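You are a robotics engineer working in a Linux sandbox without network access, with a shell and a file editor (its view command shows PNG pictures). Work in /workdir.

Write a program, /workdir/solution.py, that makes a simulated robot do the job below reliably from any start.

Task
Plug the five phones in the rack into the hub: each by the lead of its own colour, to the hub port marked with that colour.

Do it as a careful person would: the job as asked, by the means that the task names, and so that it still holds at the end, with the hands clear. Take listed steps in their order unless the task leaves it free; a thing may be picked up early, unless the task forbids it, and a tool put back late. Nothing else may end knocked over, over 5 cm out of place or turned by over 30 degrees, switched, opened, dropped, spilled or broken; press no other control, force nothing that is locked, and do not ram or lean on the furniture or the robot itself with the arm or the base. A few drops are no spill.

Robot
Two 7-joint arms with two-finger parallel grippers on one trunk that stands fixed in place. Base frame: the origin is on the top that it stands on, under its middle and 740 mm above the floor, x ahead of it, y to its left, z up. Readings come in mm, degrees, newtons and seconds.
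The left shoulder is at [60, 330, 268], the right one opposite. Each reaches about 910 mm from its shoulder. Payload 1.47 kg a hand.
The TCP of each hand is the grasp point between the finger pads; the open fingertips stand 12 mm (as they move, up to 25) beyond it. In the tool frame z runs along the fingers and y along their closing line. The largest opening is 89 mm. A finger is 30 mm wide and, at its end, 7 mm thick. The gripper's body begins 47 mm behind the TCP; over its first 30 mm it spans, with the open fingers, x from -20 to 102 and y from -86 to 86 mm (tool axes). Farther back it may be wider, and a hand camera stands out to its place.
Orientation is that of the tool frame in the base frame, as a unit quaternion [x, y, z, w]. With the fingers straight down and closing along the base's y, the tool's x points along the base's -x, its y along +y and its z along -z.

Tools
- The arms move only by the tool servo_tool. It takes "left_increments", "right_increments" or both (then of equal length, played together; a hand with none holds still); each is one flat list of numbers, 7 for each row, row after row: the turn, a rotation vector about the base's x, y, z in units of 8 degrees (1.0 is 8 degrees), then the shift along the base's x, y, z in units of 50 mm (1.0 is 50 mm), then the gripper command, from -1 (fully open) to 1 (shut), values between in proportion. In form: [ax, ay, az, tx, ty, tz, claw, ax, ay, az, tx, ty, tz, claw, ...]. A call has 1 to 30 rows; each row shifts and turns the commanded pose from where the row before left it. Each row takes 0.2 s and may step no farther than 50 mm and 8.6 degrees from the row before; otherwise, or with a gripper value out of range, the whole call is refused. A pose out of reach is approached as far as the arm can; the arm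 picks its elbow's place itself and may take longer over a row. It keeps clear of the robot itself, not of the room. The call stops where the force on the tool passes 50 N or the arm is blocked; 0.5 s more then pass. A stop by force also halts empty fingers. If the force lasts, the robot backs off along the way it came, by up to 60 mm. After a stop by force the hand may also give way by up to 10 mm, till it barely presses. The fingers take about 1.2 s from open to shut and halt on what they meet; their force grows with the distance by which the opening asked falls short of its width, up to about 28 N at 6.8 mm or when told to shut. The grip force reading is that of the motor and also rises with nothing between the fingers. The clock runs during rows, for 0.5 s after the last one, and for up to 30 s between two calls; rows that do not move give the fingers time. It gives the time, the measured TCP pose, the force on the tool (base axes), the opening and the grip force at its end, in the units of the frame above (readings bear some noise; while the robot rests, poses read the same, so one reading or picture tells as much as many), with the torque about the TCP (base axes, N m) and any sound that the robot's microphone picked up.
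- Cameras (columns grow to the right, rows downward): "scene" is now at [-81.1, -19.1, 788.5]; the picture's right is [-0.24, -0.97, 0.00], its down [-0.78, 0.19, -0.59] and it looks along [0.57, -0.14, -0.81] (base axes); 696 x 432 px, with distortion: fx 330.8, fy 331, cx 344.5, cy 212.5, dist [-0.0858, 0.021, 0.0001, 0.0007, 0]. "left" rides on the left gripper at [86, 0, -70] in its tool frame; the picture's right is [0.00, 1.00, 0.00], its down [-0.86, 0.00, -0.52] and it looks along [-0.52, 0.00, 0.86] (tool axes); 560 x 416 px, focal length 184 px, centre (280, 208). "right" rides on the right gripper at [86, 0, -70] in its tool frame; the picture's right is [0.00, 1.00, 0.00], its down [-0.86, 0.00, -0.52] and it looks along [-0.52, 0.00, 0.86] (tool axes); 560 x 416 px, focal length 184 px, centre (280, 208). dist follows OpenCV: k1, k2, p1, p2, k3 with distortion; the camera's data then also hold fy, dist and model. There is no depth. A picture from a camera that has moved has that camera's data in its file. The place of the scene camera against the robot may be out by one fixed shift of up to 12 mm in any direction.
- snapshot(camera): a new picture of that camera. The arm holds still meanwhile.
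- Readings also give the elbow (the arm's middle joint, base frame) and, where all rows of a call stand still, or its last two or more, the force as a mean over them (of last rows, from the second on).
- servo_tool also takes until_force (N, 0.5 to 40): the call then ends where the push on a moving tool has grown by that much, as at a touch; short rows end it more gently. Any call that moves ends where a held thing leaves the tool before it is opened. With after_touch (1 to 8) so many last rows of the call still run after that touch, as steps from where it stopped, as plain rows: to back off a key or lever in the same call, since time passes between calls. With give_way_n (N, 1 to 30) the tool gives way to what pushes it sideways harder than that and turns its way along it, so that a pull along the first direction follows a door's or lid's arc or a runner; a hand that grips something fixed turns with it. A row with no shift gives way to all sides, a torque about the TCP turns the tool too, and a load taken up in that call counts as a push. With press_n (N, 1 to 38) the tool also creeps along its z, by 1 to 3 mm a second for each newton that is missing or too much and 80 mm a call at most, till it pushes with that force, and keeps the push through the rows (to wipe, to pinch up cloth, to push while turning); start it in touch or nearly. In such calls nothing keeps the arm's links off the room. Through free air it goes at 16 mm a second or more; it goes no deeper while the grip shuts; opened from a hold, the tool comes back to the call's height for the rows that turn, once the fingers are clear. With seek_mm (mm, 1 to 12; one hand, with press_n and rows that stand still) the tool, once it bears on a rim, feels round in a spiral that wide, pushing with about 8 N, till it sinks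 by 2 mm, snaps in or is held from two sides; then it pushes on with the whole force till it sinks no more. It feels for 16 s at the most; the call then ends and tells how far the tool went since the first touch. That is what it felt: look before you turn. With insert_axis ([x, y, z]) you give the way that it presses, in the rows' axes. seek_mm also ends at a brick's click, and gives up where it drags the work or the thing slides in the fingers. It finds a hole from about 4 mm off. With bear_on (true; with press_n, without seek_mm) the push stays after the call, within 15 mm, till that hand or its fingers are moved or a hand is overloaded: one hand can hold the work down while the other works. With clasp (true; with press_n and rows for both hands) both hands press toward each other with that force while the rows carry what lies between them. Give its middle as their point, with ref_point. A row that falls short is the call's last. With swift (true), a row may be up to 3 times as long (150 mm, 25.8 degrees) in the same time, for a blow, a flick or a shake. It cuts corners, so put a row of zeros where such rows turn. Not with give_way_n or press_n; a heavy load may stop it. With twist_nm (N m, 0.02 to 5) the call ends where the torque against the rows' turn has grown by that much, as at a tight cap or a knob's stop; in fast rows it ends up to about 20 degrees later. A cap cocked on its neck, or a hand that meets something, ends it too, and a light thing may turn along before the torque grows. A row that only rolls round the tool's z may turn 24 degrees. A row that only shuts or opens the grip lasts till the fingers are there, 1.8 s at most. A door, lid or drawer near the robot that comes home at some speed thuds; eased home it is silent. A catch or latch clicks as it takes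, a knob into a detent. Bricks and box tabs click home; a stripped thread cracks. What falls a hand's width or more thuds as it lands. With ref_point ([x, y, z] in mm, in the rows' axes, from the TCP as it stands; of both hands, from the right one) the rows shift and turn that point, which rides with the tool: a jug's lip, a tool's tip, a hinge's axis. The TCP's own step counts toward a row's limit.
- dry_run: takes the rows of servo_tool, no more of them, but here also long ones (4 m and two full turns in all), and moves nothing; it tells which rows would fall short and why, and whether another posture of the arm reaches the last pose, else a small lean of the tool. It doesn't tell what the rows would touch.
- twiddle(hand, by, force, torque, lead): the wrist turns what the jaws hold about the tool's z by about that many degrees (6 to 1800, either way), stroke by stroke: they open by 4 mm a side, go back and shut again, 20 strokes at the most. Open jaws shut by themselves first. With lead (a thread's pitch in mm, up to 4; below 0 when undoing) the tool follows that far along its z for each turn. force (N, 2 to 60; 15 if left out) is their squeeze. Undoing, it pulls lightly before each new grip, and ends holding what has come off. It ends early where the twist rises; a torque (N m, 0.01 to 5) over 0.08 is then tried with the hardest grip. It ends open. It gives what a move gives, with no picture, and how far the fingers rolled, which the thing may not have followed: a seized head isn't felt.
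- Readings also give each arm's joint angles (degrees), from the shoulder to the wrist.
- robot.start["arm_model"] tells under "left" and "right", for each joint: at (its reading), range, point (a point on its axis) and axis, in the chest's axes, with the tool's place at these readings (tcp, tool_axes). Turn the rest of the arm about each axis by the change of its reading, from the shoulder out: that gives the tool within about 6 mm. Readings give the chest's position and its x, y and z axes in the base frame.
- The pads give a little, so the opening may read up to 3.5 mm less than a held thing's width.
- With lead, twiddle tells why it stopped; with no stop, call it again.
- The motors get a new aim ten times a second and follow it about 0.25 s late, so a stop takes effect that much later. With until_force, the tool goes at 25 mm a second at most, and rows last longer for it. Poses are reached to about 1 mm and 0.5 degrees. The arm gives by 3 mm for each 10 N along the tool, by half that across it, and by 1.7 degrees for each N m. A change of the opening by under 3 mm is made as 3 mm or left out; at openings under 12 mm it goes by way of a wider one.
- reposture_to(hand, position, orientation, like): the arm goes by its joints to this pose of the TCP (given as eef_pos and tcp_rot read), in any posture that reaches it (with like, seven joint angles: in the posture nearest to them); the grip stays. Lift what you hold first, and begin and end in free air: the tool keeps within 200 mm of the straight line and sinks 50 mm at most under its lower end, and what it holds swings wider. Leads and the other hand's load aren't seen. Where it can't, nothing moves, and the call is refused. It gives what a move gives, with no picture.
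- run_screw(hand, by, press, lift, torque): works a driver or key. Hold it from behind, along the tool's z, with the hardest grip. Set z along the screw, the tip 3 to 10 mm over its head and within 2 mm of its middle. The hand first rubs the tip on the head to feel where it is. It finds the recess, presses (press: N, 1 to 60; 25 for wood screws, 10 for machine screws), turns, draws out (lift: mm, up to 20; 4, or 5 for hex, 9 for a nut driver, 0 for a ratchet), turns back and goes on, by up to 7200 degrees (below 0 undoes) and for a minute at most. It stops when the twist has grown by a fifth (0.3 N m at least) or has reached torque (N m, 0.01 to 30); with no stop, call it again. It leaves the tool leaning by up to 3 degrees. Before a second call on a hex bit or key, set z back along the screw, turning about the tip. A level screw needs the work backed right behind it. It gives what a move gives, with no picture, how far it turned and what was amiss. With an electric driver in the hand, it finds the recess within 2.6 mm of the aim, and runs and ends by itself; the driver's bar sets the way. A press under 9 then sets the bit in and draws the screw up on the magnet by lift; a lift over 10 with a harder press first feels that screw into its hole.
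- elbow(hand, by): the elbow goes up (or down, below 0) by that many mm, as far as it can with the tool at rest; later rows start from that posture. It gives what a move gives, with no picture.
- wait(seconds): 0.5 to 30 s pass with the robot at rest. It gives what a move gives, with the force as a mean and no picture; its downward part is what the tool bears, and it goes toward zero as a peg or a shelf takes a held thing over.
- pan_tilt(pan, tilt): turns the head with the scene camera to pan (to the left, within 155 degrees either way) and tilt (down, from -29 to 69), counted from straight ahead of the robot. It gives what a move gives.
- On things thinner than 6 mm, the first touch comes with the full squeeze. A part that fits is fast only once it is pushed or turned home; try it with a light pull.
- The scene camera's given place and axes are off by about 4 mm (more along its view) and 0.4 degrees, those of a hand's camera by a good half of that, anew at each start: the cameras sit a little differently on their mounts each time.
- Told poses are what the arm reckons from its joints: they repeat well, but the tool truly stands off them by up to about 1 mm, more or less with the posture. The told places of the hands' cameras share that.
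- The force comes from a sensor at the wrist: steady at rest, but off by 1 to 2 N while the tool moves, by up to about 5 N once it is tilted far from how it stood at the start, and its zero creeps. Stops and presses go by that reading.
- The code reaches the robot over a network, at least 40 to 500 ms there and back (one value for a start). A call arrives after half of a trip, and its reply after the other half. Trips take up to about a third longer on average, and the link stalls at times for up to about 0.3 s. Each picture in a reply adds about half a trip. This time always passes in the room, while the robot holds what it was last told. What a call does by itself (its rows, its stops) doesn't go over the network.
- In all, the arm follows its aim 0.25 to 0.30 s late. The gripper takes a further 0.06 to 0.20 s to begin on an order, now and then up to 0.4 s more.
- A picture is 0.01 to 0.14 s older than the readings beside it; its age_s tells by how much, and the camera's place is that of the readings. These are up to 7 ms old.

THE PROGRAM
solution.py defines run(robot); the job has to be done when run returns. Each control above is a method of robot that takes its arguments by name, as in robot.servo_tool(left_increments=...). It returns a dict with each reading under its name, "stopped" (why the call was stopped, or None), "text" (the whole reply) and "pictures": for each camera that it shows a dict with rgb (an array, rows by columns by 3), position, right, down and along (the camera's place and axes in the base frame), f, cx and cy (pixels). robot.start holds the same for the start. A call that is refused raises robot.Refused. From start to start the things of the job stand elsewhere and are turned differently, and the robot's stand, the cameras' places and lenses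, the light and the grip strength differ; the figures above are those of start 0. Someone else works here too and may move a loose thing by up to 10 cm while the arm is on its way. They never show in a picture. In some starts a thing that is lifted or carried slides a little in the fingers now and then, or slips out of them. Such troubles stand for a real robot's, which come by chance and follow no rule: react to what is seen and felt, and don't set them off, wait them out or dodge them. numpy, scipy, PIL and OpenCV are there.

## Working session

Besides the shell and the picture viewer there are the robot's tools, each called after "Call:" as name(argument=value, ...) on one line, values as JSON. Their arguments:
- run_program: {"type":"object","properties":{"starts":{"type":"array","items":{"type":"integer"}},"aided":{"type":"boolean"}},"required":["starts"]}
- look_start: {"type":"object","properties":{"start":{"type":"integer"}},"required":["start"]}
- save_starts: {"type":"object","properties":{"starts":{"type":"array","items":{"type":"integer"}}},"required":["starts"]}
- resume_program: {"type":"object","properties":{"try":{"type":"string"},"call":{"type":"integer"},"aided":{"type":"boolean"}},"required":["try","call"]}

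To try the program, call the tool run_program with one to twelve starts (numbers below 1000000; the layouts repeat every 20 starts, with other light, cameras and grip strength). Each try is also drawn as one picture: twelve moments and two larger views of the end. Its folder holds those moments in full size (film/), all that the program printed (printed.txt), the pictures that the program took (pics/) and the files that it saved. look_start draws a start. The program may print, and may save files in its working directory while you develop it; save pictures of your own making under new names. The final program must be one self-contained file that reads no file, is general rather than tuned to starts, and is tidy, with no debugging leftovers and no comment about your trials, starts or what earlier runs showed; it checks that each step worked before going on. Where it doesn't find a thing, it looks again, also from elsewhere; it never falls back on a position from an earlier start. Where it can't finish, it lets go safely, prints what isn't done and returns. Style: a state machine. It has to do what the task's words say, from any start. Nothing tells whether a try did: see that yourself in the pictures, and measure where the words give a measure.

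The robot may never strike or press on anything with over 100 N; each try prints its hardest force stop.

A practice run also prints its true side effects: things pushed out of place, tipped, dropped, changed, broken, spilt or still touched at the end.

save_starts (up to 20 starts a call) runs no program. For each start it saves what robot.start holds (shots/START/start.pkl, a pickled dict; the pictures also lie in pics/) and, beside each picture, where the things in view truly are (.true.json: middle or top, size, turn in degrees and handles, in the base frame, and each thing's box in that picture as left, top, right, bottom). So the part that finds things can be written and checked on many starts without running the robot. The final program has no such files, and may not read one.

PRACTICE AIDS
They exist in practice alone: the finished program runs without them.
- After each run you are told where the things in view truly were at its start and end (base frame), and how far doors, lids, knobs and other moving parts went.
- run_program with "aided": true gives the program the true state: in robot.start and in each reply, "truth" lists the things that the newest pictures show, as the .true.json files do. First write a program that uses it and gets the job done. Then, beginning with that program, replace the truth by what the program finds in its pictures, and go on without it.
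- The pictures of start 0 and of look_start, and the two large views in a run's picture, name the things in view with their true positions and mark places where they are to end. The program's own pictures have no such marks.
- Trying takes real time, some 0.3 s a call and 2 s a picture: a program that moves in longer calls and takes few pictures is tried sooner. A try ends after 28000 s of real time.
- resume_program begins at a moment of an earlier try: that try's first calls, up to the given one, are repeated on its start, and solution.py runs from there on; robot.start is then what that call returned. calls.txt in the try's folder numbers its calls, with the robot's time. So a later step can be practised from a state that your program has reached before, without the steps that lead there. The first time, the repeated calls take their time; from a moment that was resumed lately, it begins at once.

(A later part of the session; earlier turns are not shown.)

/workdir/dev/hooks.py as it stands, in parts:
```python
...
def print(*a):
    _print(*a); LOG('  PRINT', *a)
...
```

View /workdir/runs/038_start208/film.png

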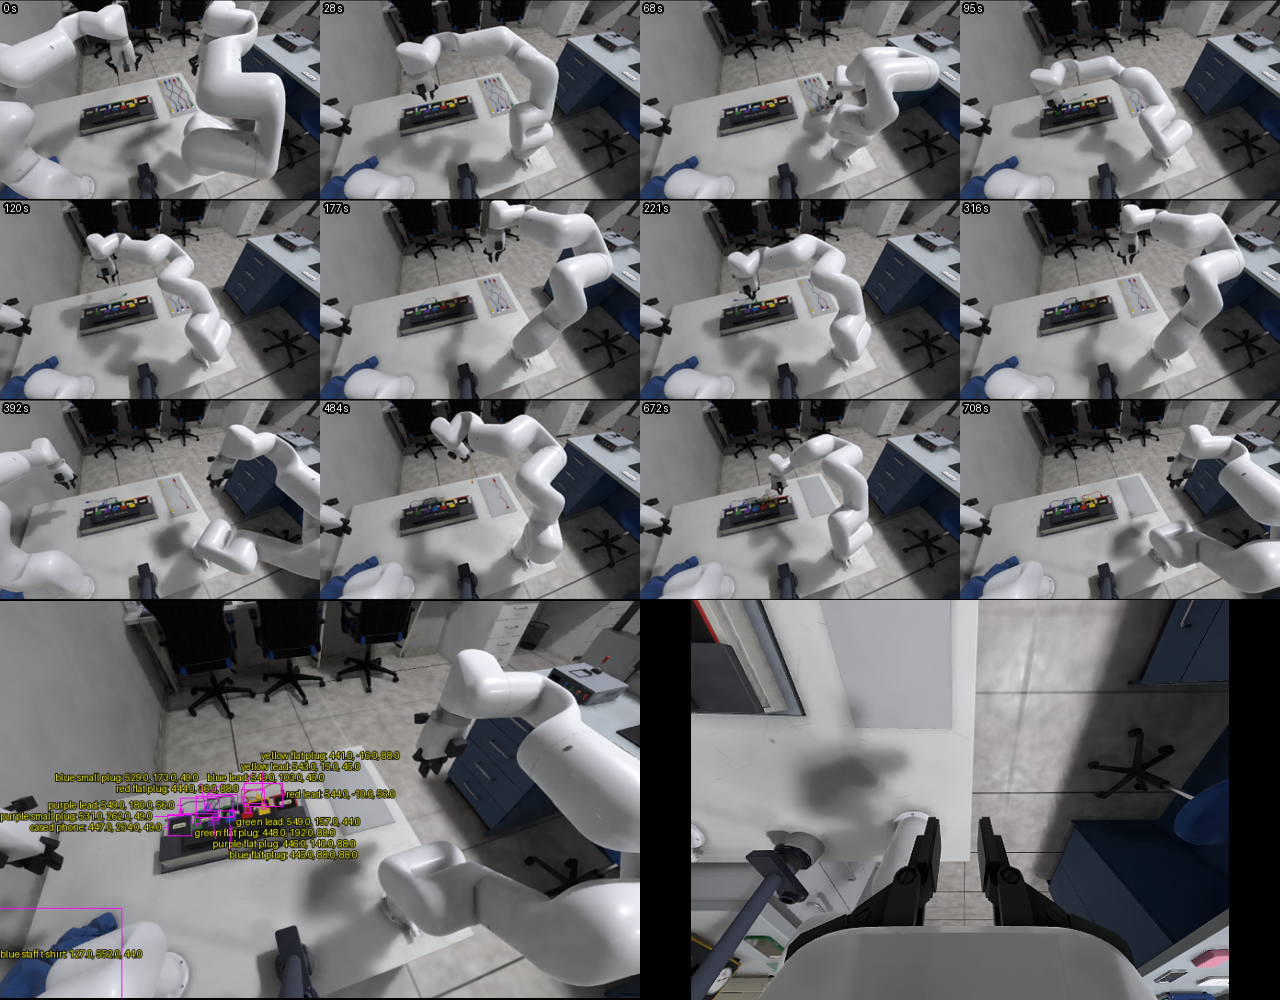

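```bash
cd /workdir; ls runs/038_start208/pics | tail -12; ls runs/038_start208/film; cat dev/mont.py; grep -il "pop\|thud" runs/038*/calls.txt; tail -5 runs/038_start208/calls.txt | cut -c1-300
```

```text
496_right.json
496_right.png
507_right.json
507_right.png
528_right.json
528_right.png
530_right.json
530_right.png
533_left.json
533_left.png
535_left.json
535_left.png
00_0s.png
01_28s.png
02_68s.png
03_95s.png
04_120s.png
05_177s.png
06_221s.png
07_316s.png
08_392s.png
09_484s.png
10_672s.png
11_708s.png
import sys,cv2,numpy as np
out=sys.argv[1]; cols=int(sys.argv[2]); sc=float(sys.argv[3]); fs=sys.argv[4:]
ims=[cv2.imread(f) for f in fs]
h=max(i.shape[0] for i in ims); w=max(i.shape[1] for i in ims)
o=[]
for i,f in zip(ims,fs):
    c=np.zeros((h,w,3),np.uint8); c[:i.shape[0],:i.shape[1]]=i
    c=cv2.resize(c,None,fx=sc,fy=sc,interpolation=cv2.INTER_CUBIC if sc>1 else cv2.INTER_AREA)
    cv2.putText(c,f.split('/')[-1][:-4],(3,12),0,0.4,(0,255,255),1); o.append(c)
while len(o)%cols: o.append(np.zeros_like(o[0]))
cv2.imwrite(out,np.vstack([np.hstack(o[i:i+cols]) for i in range(0,len(o),cols)]))
484 703.4 s servo_tool
485 703.4 s snapshot
486 706.1 s servo_tool
487 706.1 s snapshot
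488 708.5 s servo_tool
```

```bash
cd /workdir; cat > dev/t48.py <<'E'
import sys,glob,cv2,numpy as np
rows=[]
for d in sys.argv[2:]:
    fs=sorted(glob.glob(d+'/pics/*.png'))[-3:]
    ims=[cv2.imread(f)[20:215,110:450] for f in fs[::-1]]
    r=cv2.resize(np.hstack(ims),None,fx=1.5,fy=1.5,interpolation=cv2.INTER_CUBIC)
    cv2.putText(r,d[-8:],(3,14),0,0.55,(0,255,255),1); rows.append(r)
cv2.imwrite(sys.argv[1],np.vstack(rows))
E
python dev/t48.py tmp/a.png runs/038_start208 runs/038_start210 runs/038_start213 runs/038_start204
```

```text
(no output)
```

View /workdir/tmp/a.png

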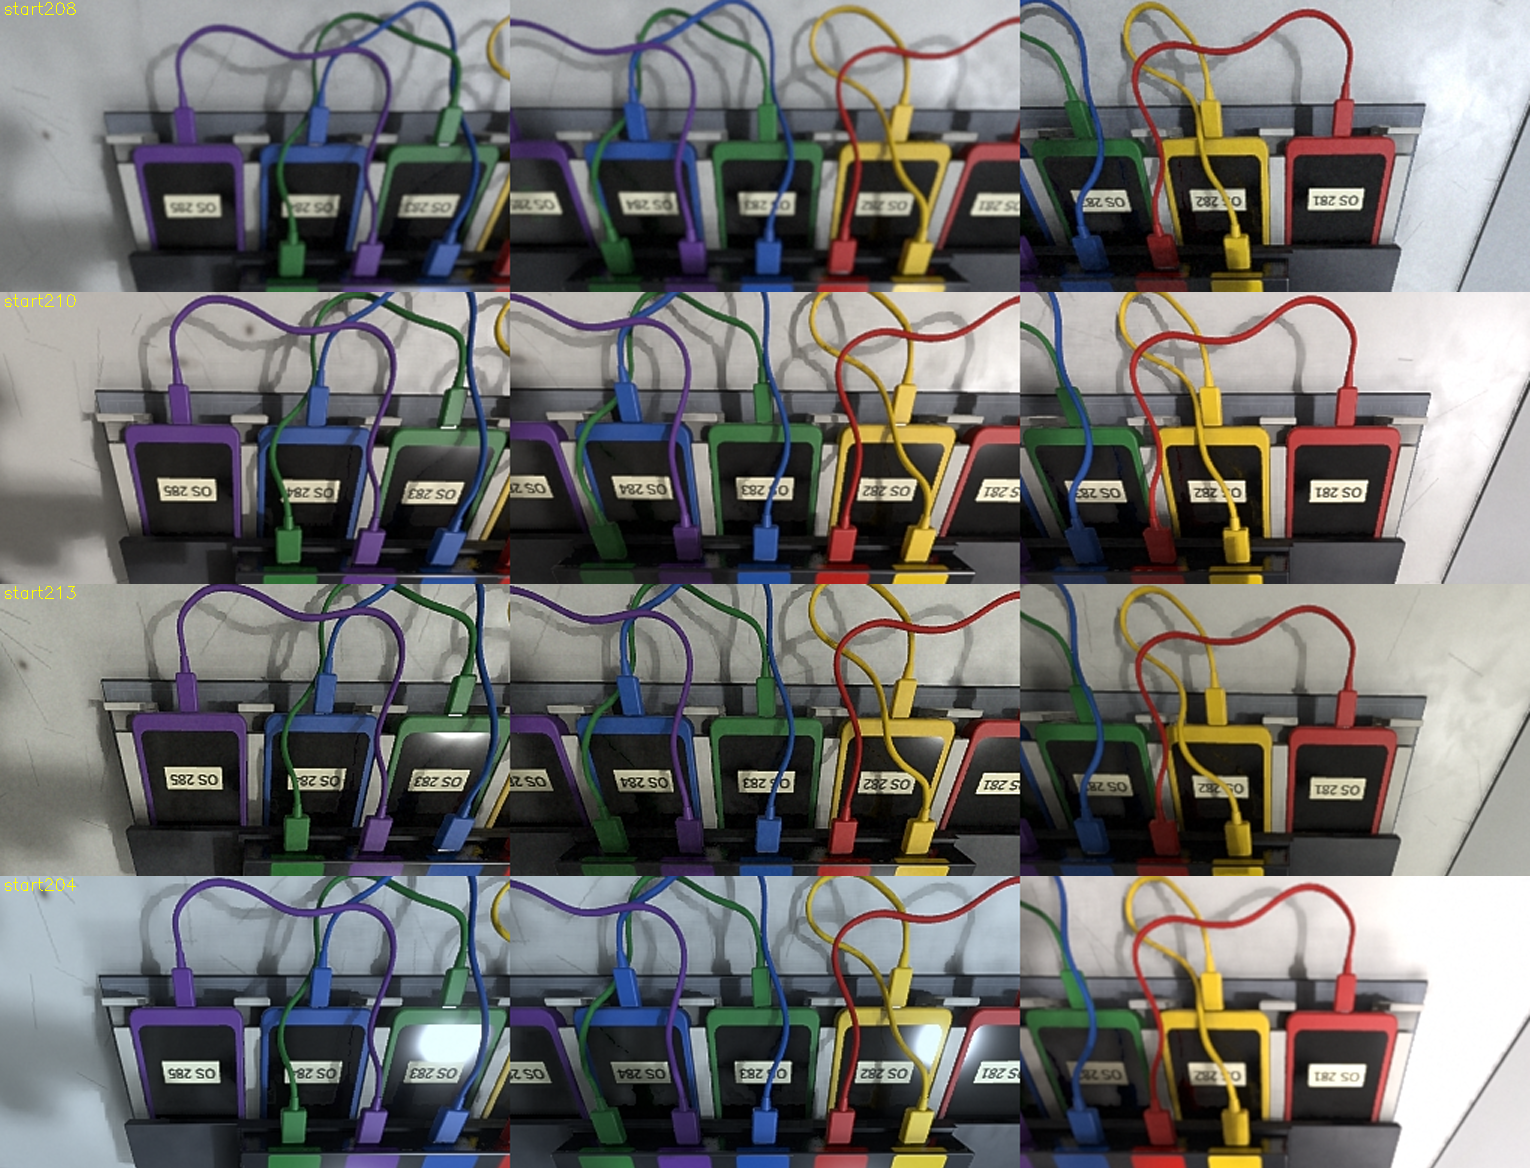

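Call:
run_program(starts=[300,301,302,303,312,315,316,317,7724,41530,512354,900007])

```text
start 300: the program ran to its end; ended at 788 s after 477 calls; force stops 0; side effects: none; picture: runs/039_start300/film.png
truly, at the start (base frame, mm): green lead middle [516.0, -419.0, 7.0]; green flat plug middle [374.0, -432.0, 9.0], turned 96.0 degrees; green small plug middle [657.0, -405.0, 9.0], turned -85.0 degrees; red lead middle [501.0, -382.0, 7.0]; red flat plug middle [644.0, -368.0, 9.0], turned -85.0 degrees; red small plug middle [360.0, -395.0, 9.0], turned 95.0 degrees; purple lead middle [508.0, -343.0, 7.0]; purple flat plug middle [365.0, -357.0, 9.0], turned 96.0 degrees; purple small plug middle [649.0, -329.0, 9.0], turned -85.0 degrees; blue lead middle [492.0, -306.0, 7.0]; blue flat plug middle [635.0, -293.0, 9.0], turned -85.0 degrees; blue small plug middle [351.0, -320.0, 9.0], turned 95.0 degrees; yellow lead middle [498.0, -268.0, 7.0]; yellow flat plug middle [355.0, -281.0, 9.0], turned 96.0 degrees; yellow small plug middle [639.0, -254.0, 9.0], turned -85.0 degrees; flashing hub middle [334.0, 61.0, 86.0], turned 95.0 degrees
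truly, at the end (base frame, mm): green lead middle [470.0, 145.0, 44.0]; green flat plug middle [366.0, 168.0, 88.0], turned 96.0 degrees; green small plug middle [456.0, 71.0, 49.0], turned 96.0 degrees; red lead middle [484.0, -22.0, 55.0]; red flat plug middle [380.0, 12.0, 88.0], turned 96.0 degrees; red small plug middle [470.0, -105.0, 49.0], turned 95.0 degrees; purple lead middle [468.0, 167.0, 56.0]; purple flat plug middle [371.0, 116.0, 88.0], turned 94.0 degrees; purple small plug middle [441.0, 246.0, 49.0], turned 95.0 degrees; blue lead middle [477.0, 92.0, 46.0]; blue flat plug middle [375.0, 64.0, 88.0], turned 93.0 degrees; blue small plug middle [448.0, 158.0, 49.0], turned 94.0 degrees; yellow lead middle [480.0, 3.0, 43.0]; yellow flat plug middle [384.0, -40.0, 88.0], turned 96.0 degrees; yellow small plug middle [463.0, -17.0, 49.0], turned 95.0 degrees; blue staff t-shirt middle [127.0, 552.0, 44.0], its own corners (two of the hem, then the upper outer ends) [[135.0, 458.0, 3.0], [108.0, 562.0, 2.0], [256.0, 471.0, 12.0], [68.0, 483.0, 1.0]], the middle of its top edge [159.0, 662.0, 4.0], 12% lying open
All five phones are plugged into the hub.

start 301: the program ran to its end; ended at 65 s after 29 calls; force stops 0; side effects: none; picture: runs/039_start301/film.png
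truly, at the start (base frame, mm): green lead middle [473.0, -380.0, 7.0]; green flat plug middle [329.0, -384.0, 9.0], turned 92.0 degrees; green small plug middle [614.0, -376.0, 9.0], turned -88.0 degrees; red lead middle [460.0, -342.0, 7.0]; red flat plug middle [603.0, -338.0, 9.0], turned -88.0 degrees; red small plug middle [319.0, -346.0, 9.0], turned 92.0 degrees; purple lead middle [470.0, -304.0, 7.0]; purple flat plug middle [326.0, -308.0, 9.0], turned 92.0 degrees; purple small plug middle [611.0, -300.0, 9.0], turned -88.0 degrees; blue lead middle [456.0, -266.0, 7.0]; blue flat plug middle [599.0, -262.0, 9.0], turned -88.0 degrees; blue small plug middle [314.0, -270.0, 9.0], turned 92.0 degrees; yellow lead middle [465.0, -228.0, 7.0]; yellow flat plug middle [321.0, -232.0, 9.0], turned 92.0 degrees; yellow small plug middle [606.0, -224.0, 9.0], turned -88.0 degrees; flashing hub middle [364.0, 122.0, 86.0], turned 80.0 degrees
truly, at the end (base frame, mm): green lead middle [473.0, -380.0, 7.0]; green flat plug middle [329.0, -384.0, 9.0], turned 92.0 degrees; green small plug middle [614.0, -376.0, 9.0], turned -88.0 degrees; red lead middle [460.0, -342.0, 7.0]; red flat plug middle [603.0, -338.0, 9.0], turned -88.0 degrees; red small plug middle [319.0, -346.0, 9.0], turned 92.0 degrees; purple lead middle [470.0, -304.0, 7.0]; purple flat plug middle [326.0, -308.0, 9.0], turned 92.0 degrees; purple small plug middle [611.0, -300.0, 9.0], turned -88.0 degrees; blue lead middle [456.0, -266.0, 7.0]; blue flat plug middle [599.0, -262.0, 9.0], turned -88.0 degrees; blue small plug middle [314.0, -270.0, 9.0], turned 92.0 degrees; yellow lead middle [465.0, -228.0, 7.0]; yellow flat plug middle [321.0, -232.0, 9.0], turned 92.0 degrees;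 yellow small plug middle [606.0, -224.0, 9.0], turned -88.0 degrees; cased phone middle [435.0, 288.0, 49.0], turned 80.0 degrees
Setback in SURVEY: the rack is not where it was seen
Setback in SURVEY: the rack is not where it was seen
Setback in SURVEY: the rack is not where it was seen
Setback in SURVEY: the rack is not where it was seen
No phone is plugged in: the rack was not found.

start 302: the program ran to its end; ended at 775 s after 500 calls; force stops 0; side effects: none; picture: runs/039_start302/film.png
truly, at the start (base frame, mm): green lead middle [439.0, -373.0, 7.0]; green flat plug middle [296.0, -363.0, 9.0], turned 86.0 degrees; green small plug middle [580.0, -384.0, 9.0], turned -94.0 degrees; red lead middle [430.0, -334.0, 7.0]; red flat plug middle [573.0, -345.0, 9.0], turned -94.0 degrees; red small plug middle [289.0, -324.0, 9.0], turned 86.0 degrees; purple lead middle [444.0, -298.0, 7.0]; purple flat plug middle [301.0, -287.0, 9.0], turned 86.0 degrees; purple small plug middle [585.0, -308.0, 9.0], turned -94.0 degrees; blue lead middle [434.0, -258.0, 7.0]; blue flat plug middle [577.0, -269.0, 9.0], turned -94.0 degrees; blue small plug middle [293.0, -248.0, 9.0], turned 86.0 degrees; yellow lead middle [447.0, -222.0, 7.0]; yellow flat plug middle [304.0, -211.0, 9.0], turned 86.0 degrees; yellow small plug middle [588.0, -232.0, 9.0], turned -94.0 degrees; cased phone middle [373.0, 36.0, 49.0], turned 83.0 degrees
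truly, at the end (base frame, mm): green lead middle [495.0, 186.0, 51.0]; green flat plug middle [397.0, 226.0, 88.0], turned 84.0 degrees; green small plug middle [465.0, 113.0, 49.0], turned 86.0 degrees; red lead middle [472.0, 17.0, 56.0]; red flat plug middle [378.0, 71.0, 88.0], turned 84.0 degrees; red small plug middle [443.0, -62.0, 49.0], turned 83.0 degrees; purple lead middle [497.0, 206.0, 56.0]; purple flat plug middle [390.0, 174.0, 88.0], turned 82.0 degrees; purple small plug middle [486.0, 288.0, 49.0], turned 84.0 degrees; blue lead middle [491.0, 129.0, 47.0]; blue flat plug middle [384.0, 122.0, 88.0], turned 82.0 degrees; blue small plug middle [475.0, 200.0, 49.0], turned 82.0 degrees; yellow lead middle [475.0, 42.0, 44.0]; yellow flat plug middle [371.0, 20.0, 88.0], turned 84.0 degrees; yellow small plug middle [454.0, 25.0, 49.0], turned 83.0 degrees; cased phone middle [403.0, 298.0, 49.0], turned 83.0 degrees
All five phones are plugged into the hub.

start 303: the program ran to its end; ended at 699 s after 483 calls; force stops 0; side effects: none; picture: runs/039_start303/film.png
truly, at the start (base frame, mm): green lead middle [502.0, -433.0, 7.0]; green flat plug middle [359.0, -434.0, 9.0], turned 90.0 degrees; green small plug middle [643.0, -432.0, 9.0], turned -90.0 degrees; red lead middle [490.0, -395.0, 7.0]; red flat plug middle [634.0, -394.0, 9.0], turned -90.0 degrees; red small plug middle [349.0, -396.0, 9.0], turned 90.0 degrees; purple lead middle [501.0, -357.0, 7.0]; purple flat plug middle [357.0, -358.0, 9.0], turned 90.0 degrees; purple small plug middle [642.0, -356.0, 9.0], turned -90.0 degrees; blue lead middle [488.0, -319.0, 7.0]; blue flat plug middle [631.0, -318.0, 9.0], turned -90.0 degrees;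 blue small plug middle [346.0, -320.0, 9.0], turned 90.0 degrees; yellow lead middle [498.0, -281.0, 7.0]; yellow flat plug middle [354.0, -282.0, 9.0], turned 90.0 degrees; yellow small plug middle [639.0, -280.0, 9.0], turned -90.0 degrees; flashing hub middle [386.0, 58.0, 86.0], turned 88.0 degrees
truly, at the end (base frame, mm): green lead middle [532.0, 124.0, 44.0]; green flat plug middle [431.0, 160.0, 88.0], turned 89.0 degrees; green small plug middle [508.0, 53.0, 49.0], turned 88.0 degrees; red lead middle [525.0, -43.0, 56.0]; red flat plug middle [425.0, 4.0, 88.0], turned 89.0 degrees; red small plug middle [502.0, -123.0, 49.0], turned 88.0 degrees; purple lead middle [532.0, 147.0, 56.0]; purple flat plug middle [429.0, 108.0, 88.0], turned 87.0 degrees; purple small plug middle [515.0, 229.0, 49.0], turned 88.0 degrees; blue lead middle [535.0, 71.0, 50.0]; blue flat plug middle [427.0, 56.0, 88.0], turned 87.0 degrees; blue small plug middle [512.0, 140.0, 49.0], turned 86.0 degrees; yellow lead middle [525.0, -18.0, 44.0]; yellow flat plug middle [423.0, -48.0, 88.0], turned 88.0 degrees; yellow small plug middle [505.0, -35.0, 49.0], turned 88.0 degrees; blue staff t-shirt middle [127.0, 552.0, 44.0], its own corners (two of the hem, then the upper outer ends) [[135.0, 458.0, 3.0], [108.0, 562.0, 2.0], [256.0, 471.0, 12.0], [68.0, 483.0, 1.0]], the middle of its top edge [159.0, 662.0, 4.0], 12% lying open
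All five phones are plugged into the hub.

start 312: the program ran to its end; ended at 814 s after 474 calls; force stops 0; side effects: none; picture: runs/039_start312/film.png
truly, at the start (base frame, mm): green lead middle [436.0, -375.0, 7.0]; green flat plug middle [292.0, -375.0, 9.0], turned 90.0 degrees; green small plug middle [577.0, -376.0, 9.0], turned -90.0 degrees; red lead middle [424.0, -337.0, 7.0]; red flat plug middle [568.0, -338.0, 9.0], turned -90.0 degrees; red small plug middle [283.0, -336.0, 9.0], turned 90.0 degrees; purple lead middle [435.0, -299.0, 7.0]; purple flat plug middle [292.0, -299.0, 9.0], turned 90.0 degrees; purple small plug middle [577.0, -300.0, 9.0], turned -90.0 degrees; blue lead middle [423.0, -261.0, 7.0]; blue flat plug middle [566.0, -261.0, 9.0], turned -90.0 degrees; blue small plug middle [281.0, -260.0, 9.0], turned 90.0 degrees; yellow lead middle [433.0, -223.0, 7.0]; yellow flat plug middle [289.0, -223.0, 9.0], turned 90.0 degrees; yellow small plug middle [574.0, -224.0, 9.0], turned -90.0 degrees; flashing hub middle [374.0, 87.0, 86.0], turned 94.0 degrees
truly, at the end (base frame, mm): green lead middle [512.0, 172.0, 51.0]; green flat plug middle [409.0, 193.0, 88.0], turned 96.0 degrees; green small plug middle [496.0, 95.0, 49.0], turned 95.0 degrees; red lead middle [523.0, 0.0, 56.0]; red flat plug middle [419.0, 37.0, 88.0], turned 94.0 degrees; red small plug middle [508.0, -81.0, 49.0], turned 94.0 degrees; purple lead middle [511.0, 191.0, 56.0]; purple flat plug middle [412.0, 141.0, 88.0], turned 93.0 degrees; purple small plug middle [485.0, 271.0, 49.0], turned 94.0 degrees; blue lead middle [519.0, 115.0, 46.0]; blue flat plug middle [415.0, 89.0, 88.0], turned 92.0 degrees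; blue small plug middle [491.0, 182.0, 49.0], turned 92.0 degrees; yellow lead middle [520.0, 27.0, 43.0]; yellow flat plug middle [423.0, -14.0, 88.0], turned 98.0 degrees; yellow small plug middle [502.0, 7.0, 49.0], turned 94.0 degrees; cased phone middle [401.0, 265.0, 49.0], turned 94.0 degrees
All five phones are plugged into the hub.

start 315: the program ran to its end; ended at 690 s after 485 calls; force stops 0; side effects: none; picture: runs/039_start315/film.png
truly, at the start (base frame, mm): green lead middle [513.0, -430.0, 7.0]; green flat plug middle [370.0, -427.0, 9.0], turned 89.0 degrees; green small plug middle [655.0, -432.0, 9.0], turned -91.0 degrees; red lead middle [502.0, -392.0, 7.0]; red flat plug middle [645.0, -394.0, 9.0], turned -91.0 degrees; red small plug middle [361.0, -389.0, 9.0], turned 89.0 degrees; purple lead middle [514.0, -354.0, 7.0]; purple flat plug middle [370.0, -351.0, 9.0], turned 89.0 degrees; purple small plug middle [655.0, -356.0, 9.0], turned -91.0 degrees; blue lead middle [501.0, -315.0, 7.0]; blue flat plug middle [645.0, -318.0, 9.0], turned -91.0 degrees; blue small plug middle [360.0, -313.0, 9.0], turned 89.0 degrees; yellow lead middle [512.0, -278.0, 7.0]; yellow flat plug middle [368.0, -275.0, 9.0], turned 89.0 degrees; yellow small plug middle [653.0, -280.0, 9.0], turned -91.0 degrees; flashing hub middle [359.0, 36.0, 86.0], turned 91.0 degrees
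truly, at the end (base frame, mm): green lead middle [501.0, 111.0, 44.0]; green flat plug middle [399.0, 140.0, 88.0], turned 93.0 degrees; green small plug middle [482.0, 38.0, 49.0], turned 92.0 degrees; red lead middle [504.0, -57.0, 56.0]; red flat plug middle [401.0, -15.0, 88.0], turned 92.0 degrees; red small plug middle [485.0, -138.0, 49.0], turned 91.0 degrees; purple lead middle [501.0, 134.0, 56.0]; purple flat plug middle [399.0, 88.0, 88.0], turned 90.0 degrees; purple small plug middle [479.0, 214.0, 49.0], turned 92.0 degrees; blue lead middle [504.0, 58.0, 46.0]; blue flat plug middle [401.0, 36.0, 88.0], turned 89.0 degrees; blue small plug middle [480.0, 126.0, 49.0], turned 91.0 degrees; yellow lead middle [502.0, -31.0, 45.0]; yellow flat plug middle [402.0, -67.0, 88.0], turned 92.0 degrees; yellow small plug middle [483.0, -50.0, 49.0], turned 91.0 degrees; blue staff t-shirt middle [127.0, 552.0, 44.0], its own corners (two of the hem, then the upper outer ends) [[135.0, 458.0, 3.0], [108.0, 562.0, 2.0], [256.0, 471.0, 12.0], [68.0, 483.0, 1.0]], the middle of its top edge [159.0, 662.0, 4.0], 12% lying open
All five phones are plugged into the hub.

start 316: the program ran to its end; ended at 715 s after 486 calls; force stops 0; side effects: none; picture: runs/039_start316/film.png
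truly, at the start (base frame, mm): green lead middle [445.0, -368.0, 7.0]; green flat plug middle [302.0, -371.0, 9.0], turned 91.0 degrees; green small plug middle [586.0, -365.0, 9.0], turned -89.0 degrees; red lead middle [432.0, -330.0, 7.0]; red flat plug middle [576.0, -327.0, 9.0], turned -89.0 degrees; red small plug middle [291.0, -333.0, 9.0], turned 91.0 degrees; purple lead middle [443.0, -292.0, 7.0]; purple flat plug middle [299.0, -295.0, 9.0], turned 91.0 degrees; purple small plug middle [584.0, -289.0, 9.0], turned -89.0 degrees; blue lead middle [429.0, -254.0, 7.0]; blue flat plug middle [572.0, -251.0, 9.0], turned -89.0 degrees; blue small plug middle [287.0, -257.0, 9.0], turned 91.0 degrees; yellow lead middle [438.0, -216.0, 7.0]; yellow flat plug middle [294.0, -219.0, 9.0], turned 91.0 degrees; yellow small plug middle [579.0, -213.0, 9.0], turned -89.0 degrees; cased phone middle [430.0, -40.0, 49.0], turned 101.0 degrees
truly, at the end (base frame, mm): green lead middle [486.0, 223.0, 44.0]; green flat plug middle [380.0, 235.0, 88.0], turned 102.0 degrees; green small plug middle [479.0, 148.0, 49.0], turned 101.0 degrees; red lead middle [515.0, 59.0, 56.0]; red flat plug middle [409.0, 82.0, 88.0], turned 101.0 degrees; purple lead middle [482.0, 245.0, 56.0]; purple flat plug middle [389.0, 184.0, 88.0], turned 100.0 degrees; purple small plug middle [446.0, 321.0, 49.0], turned 101.0 degrees; blue lead middle [498.0, 171.0, 46.0]; blue flat plug middle [399.0, 133.0, 88.0], turned 100.0 degrees; blue small plug middle [463.0, 234.0, 49.0], turned 100.0 degrees; yellow lead middle [510.0, 87.0, 51.0]; yellow flat plug middle [419.0, 32.0, 88.0], turned 103.0 degrees; yellow small plug middle [495.0, 61.0, 49.0], turned 101.0 degrees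; cased phone middle [364.0, 306.0, 49.0], turned 101.0 degrees; cased phone middle [380.0, 219.0, 49.0], turned 101.0 degrees
All five phones are plugged into the hub.

start 317: the program ran to its end; ended at 726 s after 485 calls; force stops 0; side effects: none; picture: runs/039_start317/film.png
truly, at the start (base frame, mm): green lead middle [490.0, -429.0, 7.0]; green flat plug middle [346.0, -435.0, 9.0], turned 93.0 degrees; green small plug middle [631.0, -422.0, 9.0], turned -87.0 degrees; red lead middle [476.0, -391.0, 7.0]; red flat plug middle [619.0, -384.0, 9.0], turned -87.0 degrees; red small plug middle [335.0, -398.0, 9.0], turned 93.0 degrees; purple lead middle [485.0, -353.0, 7.0]; purple flat plug middle [342.0, -360.0, 9.0], turned 93.0 degrees; purple small plug middle [626.0, -346.0, 9.0], turned -87.0 degrees; blue lead middle [471.0, -315.0, 7.0]; blue flat plug middle [614.0, -308.0, 9.0], turned -87.0 degrees; blue small plug middle [329.0, -322.0, 9.0], turned 93.0 degrees; yellow lead middle [479.0, -277.0, 7.0]; yellow flat plug middle [335.0, -284.0, 9.0], turned 93.0 degrees; yellow small plug middle [620.0, -270.0, 9.0], turned -87.0 degrees; flashing hub middle [332.0, 48.0, 86.0], turned 90.0 degrees
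truly, at the end (base frame, mm): green lead middle [475.0, 121.0, 44.0]; green flat plug middle [373.0, 153.0, 88.0], turned 91.0 degrees; green small plug middle [455.0, 49.0, 49.0], turned 91.0 degrees; red lead middle [475.0, -46.0, 56.0]; red flat plug middle [374.0, -4.0, 88.0], turned 91.0 degrees; red small plug middle [456.0, -127.0, 49.0], turned 91.0 degrees; purple lead middle [475.0, 144.0, 56.0]; purple flat plug middle [373.0, 100.0, 88.0], turned 90.0 degrees; purple small plug middle [454.0, 226.0, 49.0], turned 90.0 degrees; blue lead middle [477.0, 68.0, 46.0]; blue flat plug middle [374.0, 48.0, 88.0], turned 89.0 degrees; blue small plug middle [454.0, 138.0, 49.0], turned 90.0 degrees; yellow lead middle [474.0, -21.0, 44.0]; yellow flat plug middle [374.0, -55.0, 88.0], turned 91.0 degrees; yellow small plug middle [455.0, -39.0, 49.0], turned 90.0 degrees; blue staff t-shirt middle [127.0, 552.0, 44.0], its own corners (two of the hem, then the upper outer ends) [[135.0, 458.0, 3.0], [108.0, 562.0, 2.0], [256.0, 471.0, 12.0], [68.0, 483.0, 1.0]], the middle of its top edge [159.0, 662.0, 4.0], 12% lying open
All five phones are plugged into the hub.

start 7724: the program ran to its end; ended at 858 s after 481 calls; force stops 0; side effects: none; picture: runs/039_start7724/film.png
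truly, at the start (base frame, mm): green lead middle [439.0, -352.0, 7.0]; green flat plug middle [296.0, -355.0, 9.0], turned 91.0 degrees; green small plug middle [580.0, -348.0, 9.0], turned -89.0 degrees; red lead middle [426.0, -314.0, 7.0]; red flat plug middle [570.0, -310.0, 9.0], turned -89.0 degrees; red small plug middle [285.0, -317.0, 9.0], turned 91.0 degrees; purple lead middle [436.0, -276.0, 7.0]; purple flat plug middle [293.0, -279.0, 9.0], turned 91.0 degrees; purple small plug middle [577.0, -272.0, 9.0], turned -89.0 degrees; blue lead middle [422.0, -238.0, 7.0]; blue flat plug middle [566.0, -234.0, 9.0], turned -89.0 degrees; blue small plug middle [281.0, -241.0, 9.0], turned 91.0 degrees; yellow lead middle [432.0, -200.0, 7.0]; yellow flat plug middle [288.0, -203.0, 9.0], turned 91.0 degrees; yellow small plug middle [573.0, -196.0, 9.0], turned -89.0 degrees; cased phone middle [460.0, -32.0, 49.0], turned 105.0 degrees
truly, at the end (base frame, mm): green lead middle [496.0, 235.0, 44.0]; green flat plug middle [389.0, 240.0, 88.0], turned 110.0 degrees; green small plug middle [494.0, 159.0, 49.0], turned 106.0 degrees; red lead middle [537.0, 72.0, 56.0]; red flat plug middle [428.0, 88.0, 88.0], turned 105.0 degrees; red small plug middle [539.0, -11.0, 49.0], turned 105.0 degrees; purple lead middle [490.0, 257.0, 55.0]; purple flat plug middle [403.0, 188.0, 88.0], turned 104.0 degrees; purple small plug middle [448.0, 329.0, 49.0], turned 106.0 degrees; blue lead middle [511.0, 182.0, 46.0]; blue flat plug middle [415.0, 138.0, 88.0], turned 103.0 degrees; blue small plug middle [471.0, 244.0, 49.0], turned 102.0 degrees; yellow lead middle [530.0, 96.0, 44.0]; yellow flat plug middle [442.0, 38.0, 88.0], turned 106.0 degrees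; yellow small plug middle [516.0, 73.0, 49.0], turned 105.0 degrees; cased phone middle [367.0, 307.0, 49.0], turned 105.0 degrees
All five phones are plugged into the hub.

start 41530: the program ran to its end; ended at 734 s after 483 calls; force stops 0; side effects: none; picture: runs/039_start41530/film.png
truly, at the start (base frame, mm): green lead middle [513.0, -352.0, 7.0]; green flat plug middle [370.0, -354.0, 9.0], turned 91.0 degrees; green small plug middle [655.0, -349.0, 9.0], turned -89.0 degrees; red lead middle [501.0, -314.0, 7.0]; red flat plug middle [644.0, -312.0, 9.0], turned -89.0 degrees; red small plug middle [359.0, -316.0, 9.0], turned 91.0 degrees; purple lead middle [511.0, -276.0, 7.0]; purple flat plug middle [368.0, -278.0, 9.0], turned 91.0 degrees; purple small plug middle [652.0, -274.0, 9.0], turned -89.0 degrees; blue lead middle [498.0, -238.0, 7.0]; blue flat plug middle [641.0, -236.0, 9.0], turned -89.0 degrees; blue small plug middle [356.0, -240.0, 9.0], turned 91.0 degrees; yellow lead middle [507.0, -200.0, 7.0]; yellow flat plug middle [363.0, -202.0, 9.0], turned 91.0 degrees; yellow small plug middle [648.0, -198.0, 9.0], turned -89.0 degrees; cased phone middle [395.0, -39.0, 49.0], turned 94.0 degrees
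truly, at the end (base frame, mm): green lead middle [481.0, 216.0, 44.0]; green flat plug middle [377.0, 241.0, 88.0], turned 95.0 degrees; green small plug middle [465.0, 142.0, 49.0], turned 95.0 degrees; red lead middle [492.0, 49.0, 56.0]; red flat plug middle [388.0, 85.0, 88.0], turned 95.0 degrees; red small plug middle [477.0, -33.0, 49.0], turned 94.0 degrees; purple lead middle [479.0, 239.0, 56.0]; purple flat plug middle [381.0, 188.0, 88.0], turned 93.0 degrees; purple small plug middle [453.0, 318.0, 49.0], turned 94.0 degrees; blue lead middle [487.0, 163.0, 46.0]; blue flat plug middle [384.0, 136.0, 88.0], turned 92.0 degrees; blue small plug middle [459.0, 230.0, 49.0], turned 93.0 degrees; yellow lead middle [489.0, 74.0, 45.0]; yellow flat plug middle [391.0, 33.0, 88.0], turned 94.0 degrees; yellow small plug middle [471.0, 54.0, 49.0], turned 94.0 degrees; cased phone middle [369.0, 312.0, 49.0], turned 94.0 degrees
All five phones are plugged into the hub.

start 512354: the program ran to its end; ended at 862 s after 478 calls; force stops 0; side effects: none; picture: runs/039_start512354/film.png
truly, at the start (base frame, mm): green lead middle [435.0, -474.0, 7.0]; green flat plug middle [292.0, -472.0, 9.0], turned 89.0 degrees; green small plug middle [577.0, -477.0, 9.0], turned -91.0 degrees; red lead middle [424.0, -436.0, 7.0]; red flat plug middle [568.0, -439.0, 9.0], turned -91.0 degrees; red small plug middle [283.0, -434.0, 9.0], turned 89.0 degrees; purple lead middle [436.0, -398.0, 7.0]; purple flat plug middle [292.0, -396.0, 9.0], turned 89.0 degrees; purple small plug middle [577.0, -401.0, 9.0], turned -91.0 degrees; blue lead middle [424.0, -360.0, 7.0]; blue flat plug middle [567.0, -363.0, 9.0], turned -91.0 degrees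; blue small plug middle [282.0, -357.0, 9.0], turned 89.0 degrees; yellow lead middle [434.0, -322.0, 7.0]; yellow flat plug middle [291.0, -320.0, 9.0], turned 89.0 degrees; yellow small plug middle [575.0, -325.0, 9.0], turned -91.0 degrees; flashing hub middle [298.0, 10.0, 86.0], turned 104.0 degrees
truly, at the end (base frame, mm): green lead middle [419.0, 114.0, 44.0]; green flat plug middle [313.0, 121.0, 88.0], turned 105.0 degrees; green small plug middle [416.0, 40.0, 49.0], turned 105.0 degrees; red lead middle [459.0, -48.0, 56.0]; red flat plug middle [350.0, -30.0, 88.0], turned 105.0 degrees; red small plug middle [459.0, -131.0, 49.0], turned 104.0 degrees; purple lead middle [414.0, 137.0, 56.0]; purple flat plug middle [325.0, 70.0, 88.0], turned 104.0 degrees; purple small plug middle [375.0, 210.0, 49.0], turned 105.0 degrees; blue lead middle [434.0, 63.0, 45.0]; blue flat plug middle [339.0, 19.0, 88.0], turned 99.0 degrees; blue small plug middle [395.0, 125.0, 49.0], turned 103.0 degrees; yellow lead middle [452.0, -24.0, 45.0]; yellow flat plug middle [362.0, -81.0, 88.0], turned 104.0 degrees; yellow small plug middle [438.0, -46.0, 49.0], turned 104.0 degrees; lead mat middle [430.0, -398.0, 3.0], turned 89.0 degrees
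All five phones are plugged into the hub.

start 900007: the program ran to its end; ended at 749 s after 478 calls; force stops 0; side effects: none; picture: runs/039_start900007/film.png
truly, at the start (base frame, mm): green lead middle [464.0, -453.0, 7.0]; green flat plug middle [321.0, -449.0, 9.0], turned 88.0 degrees; green small plug middle [606.0, -457.0, 9.0], turned -92.0 degrees; red lead middle [454.0, -414.0, 7.0]; red flat plug middle [597.0, -419.0, 9.0], turned -92.0 degrees; red small plug middle [312.0, -410.0, 9.0], turned 88.0 degrees; purple lead middle [466.0, -377.0, 7.0]; purple flat plug middle [322.0, -373.0, 9.0], turned 88.0 degrees; purple small plug middle [607.0, -381.0, 9.0], turned -92.0 degrees; blue lead middle [454.0, -338.0, 7.0]; blue flat plug middle [597.0, -343.0, 9.0], turned -92.0 degrees; blue small plug middle [313.0, -334.0, 9.0], turned 88.0 degrees; yellow lead middle [465.0, -301.0, 7.0]; yellow flat plug middle [322.0, -297.0, 9.0], turned 88.0 degrees; yellow small plug middle [606.0, -305.0, 9.0], turned -92.0 degrees; flashing hub middle [357.0, 27.0, 86.0], turned 88.0 degrees
truly, at the end (base frame, mm): green lead middle [502.0, 95.0, 44.0]; green flat plug middle [402.0, 130.0, 88.0], turned 90.0 degrees; green small plug middle [480.0, 23.0, 49.0], turned 89.0 degrees; red lead middle [496.0, -72.0, 55.0]; red flat plug middle [397.0, -26.0, 88.0], turned 89.0 degrees; red small plug middle [474.0, -153.0, 49.0], turned 88.0 degrees; purple lead middle [504.0, 117.0, 56.0]; purple flat plug middle [400.0, 77.0, 88.0], turned 86.0 degrees; purple small plug middle [485.0, 199.0, 49.0], turned 88.0 degrees; blue lead middle [503.0, 41.0, 46.0]; blue flat plug middle [398.0, 25.0, 88.0], turned 86.0 degrees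; blue small plug middle [482.0, 111.0, 49.0], turned 88.0 degrees; yellow lead middle [496.0, -47.0, 43.0]; yellow flat plug middle [395.0, -78.0, 88.0], turned 89.0 degrees; yellow small plug middle [477.0, -65.0, 48.0], turned 88.0 degrees; blue staff t-shirt middle [77.0, 502.0, 44.0], its own corners (two of the hem, then the upper outer ends) [[85.0, 408.0, 3.0], [58.0, 512.0, 2.0], [206.0, 421.0, 12.0], [18.0, 433.0, 1.0]], the middle of its top edge [109.0, 612.0, 4.0], 12% lying open
All five phones are plugged into the hub.
```

```bash
cd /workdir; ls runs/039_start301/pics; cat runs/039_start301/calls.txt | head -40; python dev/mont.py tmp/a.png 3 0.85 $(ls runs/039_start301/pics/*.png | head -12)
```

```text
000_left.json
000_left.png
000_right.json
000_right.png
000_scene.json
000_scene.png
003_left.json
003_left.png
010_right.json
010_right.png
014_left.json
014_left.png
020_right.json
020_right.png
024_left.json
024_left.png
031_right.json
031_right.png
035_left.json
035_left.png
1 6.7 s servo_tool
2 6.8 s snapshot
3 8.5 s wait
4 9.4 s servo_tool
5 12.6 s servo_tool
6 17.8 s servo_tool
7 17.9 s snapshot
8 21.5 s servo_tool
9 24.5 s servo_tool
10 24.6 s snapshot
11 26.3 s wait
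12 27.9 s servo_tool
13 31.1 s servo_tool
14 34.7 s servo_tool
15 34.8 s snapshot
16 39.0 s servo_tool
17 41.5 s servo_tool
18 41.6 s snapshot
19 43.2 s wait
20 44.9 s servo_tool
21 48.0 s servo_tool
22 51.7 s servo_tool
23 51.8 s snapshot
24 56.0 s servo_tool
25 59.0 s servo_tool
26 59.1 s snapshot
27 60.7 s wait
28 62.4 s servo_tool
29 65.4 s servo_tool
```

View /workdir/tmp/a.png

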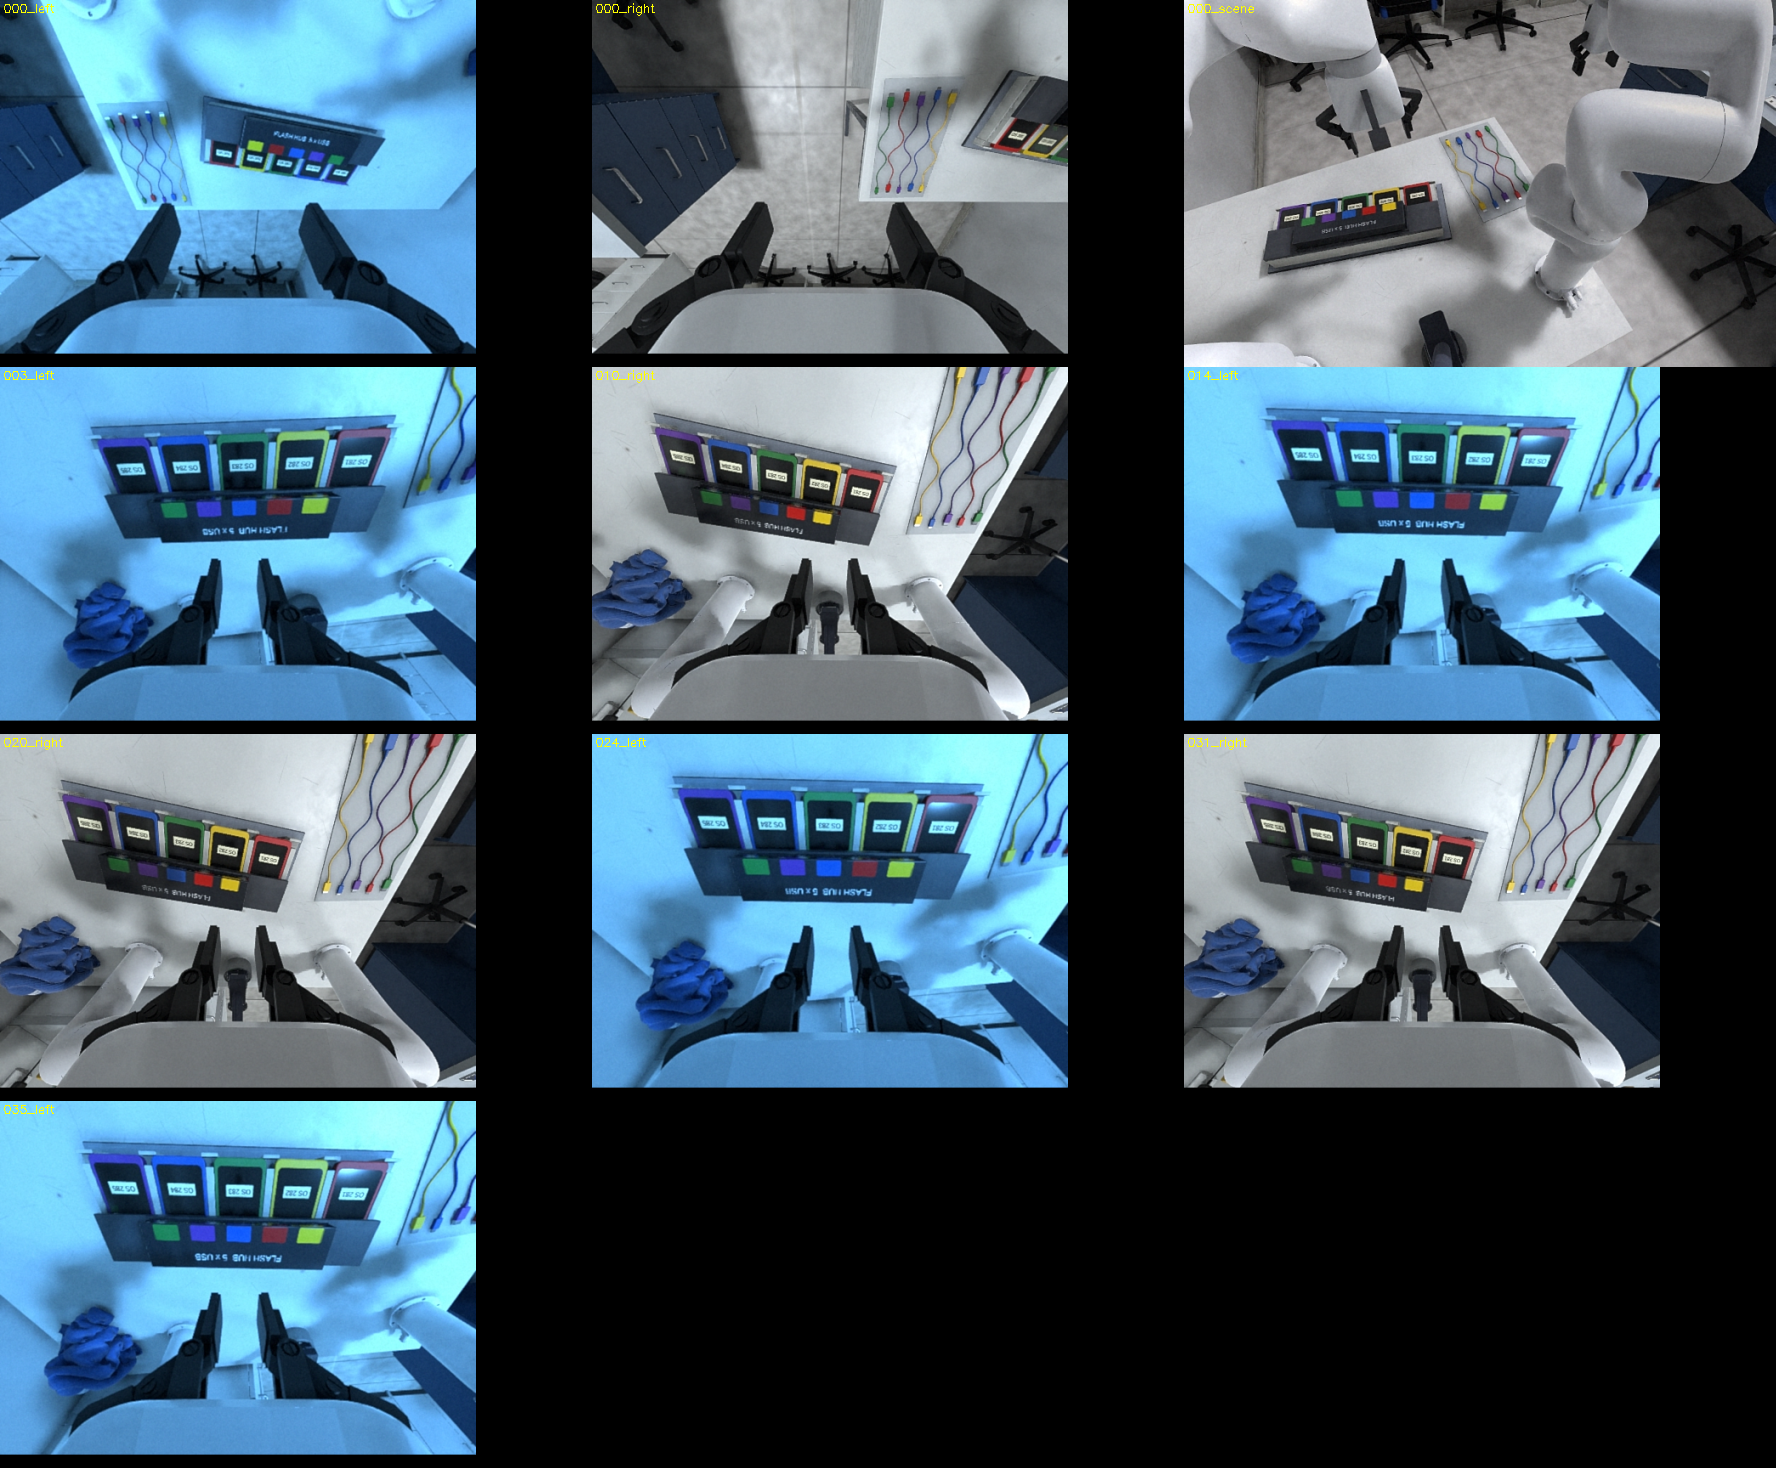

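```bash
cd /workdir; python - <<'E'
import cv2,numpy as np,glob
for f in sorted(glob.glob('runs/039_start301/pics/*.png')):
    rgb=cv2.imread(f)[...,::-1].astype(np.float32); light=rgb.mean(2)
    plain=(np.ptp(rgb,axis=2)<0.3*light)&(rgb.max(2)<250)
    bright=plain&(light>=np.percentile(light[plain],55))
    top=(light>np.percentile(light,55))
    print(f[-13:],'plain share %.3f'%plain.mean(),'white used',np.median(rgb[bright],axis=0),'bright half',np.median(rgb[top],axis=0),'clipped',(rgb>=250).mean((0,1)).round(2))
E
du -sh shots; df -h /workdir | tail -1
```

```text
/000_left.png plain share 0.000 white used [ 90. 110. 112.] bright half [118. 208. 254.] clipped [0.   0.03 0.36]
000_right.png plain share 0.885 white used [172. 178. 181.] bright half [170. 175. 177.] clipped [0. 0. 0.]
000_scene.png plain share 0.949 white used [180. 182. 186.] bright half [179. 180. 184.] clipped [0. 0. 0.]
/003_left.png plain share 0.000 white used [69.5 72.5 81.5] bright half [111. 198. 254.] clipped [0.   0.03 0.32]
010_right.png plain share 0.828 white used [193. 203. 208.] bright half [192. 202. 207.] clipped [0.   0.01 0.02]
/014_left.png plain share 0.000 white used [129. 107. 143.] bright half [121. 214. 254.] clipped [0.   0.06 0.36]
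020_right.png plain share 0.847 white used [184. 193. 198.] bright half [182. 191. 196.] clipped [0. 0. 0.]
/024_left.png plain share 0.000 white used [114.  101.  135.5] bright half [117. 206. 254.] clipped [0.   0.05 0.34]
031_right.png plain share 0.842 white used [190. 199. 204.] bright half [188. 197. 202.] clipped [0.   0.   0.01]
/035_left.png plain share 0.000 white used [ 98.5  81.  106. ] bright half [122. 215. 254.] clipped [0.   0.06 0.37]
66M	shots
/dev/vda        252G  3.6G   78G   5% /
```

Call:
save_starts(starts=[1000,1001,1002,1003,1004,1005,1006,1007,1008,1009,1010,1011,1012,1013,1014,1015,1016,1017,1018,1019])

```text
shots/1000: start.pkl, pics/000_scene.true.json, pics/000_right.true.json, pics/000_left.true.json
shots/1001: start.pkl, pics/000_scene.true.json, pics/000_right.true.json, pics/000_left.true.json
shots/1002: start.pkl, pics/000_scene.true.json, pics/000_right.true.json, pics/000_left.true.json
shots/1003: start.pkl, pics/000_scene.true.json, pics/000_right.true.json, pics/000_left.true.json
shots/1004: start.pkl, pics/000_scene.true.json, pics/000_right.true.json, pics/000_left.true.json
shots/1005: start.pkl, pics/000_scene.true.json, pics/000_right.true.json, pics/000_left.true.json
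shots/1006: start.pkl, pics/000_scene.true.json, pics/000_right.true.json, pics/000_left.true.json
shots/1007: start.pkl, pics/000_scene.true.json, pics/000_right.true.json, pics/000_left.true.json
shots/1008: start.pkl, pics/000_scene.true.json, pics/000_right.true.json, pics/000_left.true.json
shots/1009: start.pkl, pics/000_scene.true.json, pics/000_right.true.json, pics/000_left.true.json
shots/1010: start.pkl, pics/000_scene.true.json, pics/000_right.true.json, pics/000_left.true.json
shots/1011: start.pkl, pics/000_scene.true.json, pics/000_right.true.json, pics/000_left.true.json
shots/1012: start.pkl, pics/000_scene.true.json, pics/000_right.true.json, pics/000_left.true.json
shots/1013: start.pkl, pics/000_scene.true.json, pics/000_right.true.json, pics/000_left.true.json
shots/1014: start.pkl, pics/000_scene.true.json, pics/000_right.true.json, pics/000_left.true.json
shots/1015: start.pkl, pics/000_scene.true.json, pics/000_right.true.json, pics/000_left.true.json
shots/1016: start.pkl, pics/000_scene.true.json, pics/000_right.true.json, pics/000_left.true.json
shots/1017: start.pkl, pics/000_scene.true.json, pics/000_right.true.json, pics/000_left.true.json
shots/1018: start.pkl, pics/000_scene.true.json, pics/000_right.true.json, pics/000_left.true.json
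shots/1019: start.pkl, pics/000_scene.true.json, pics/000_right.true.json, pics/000_left.true.json
```

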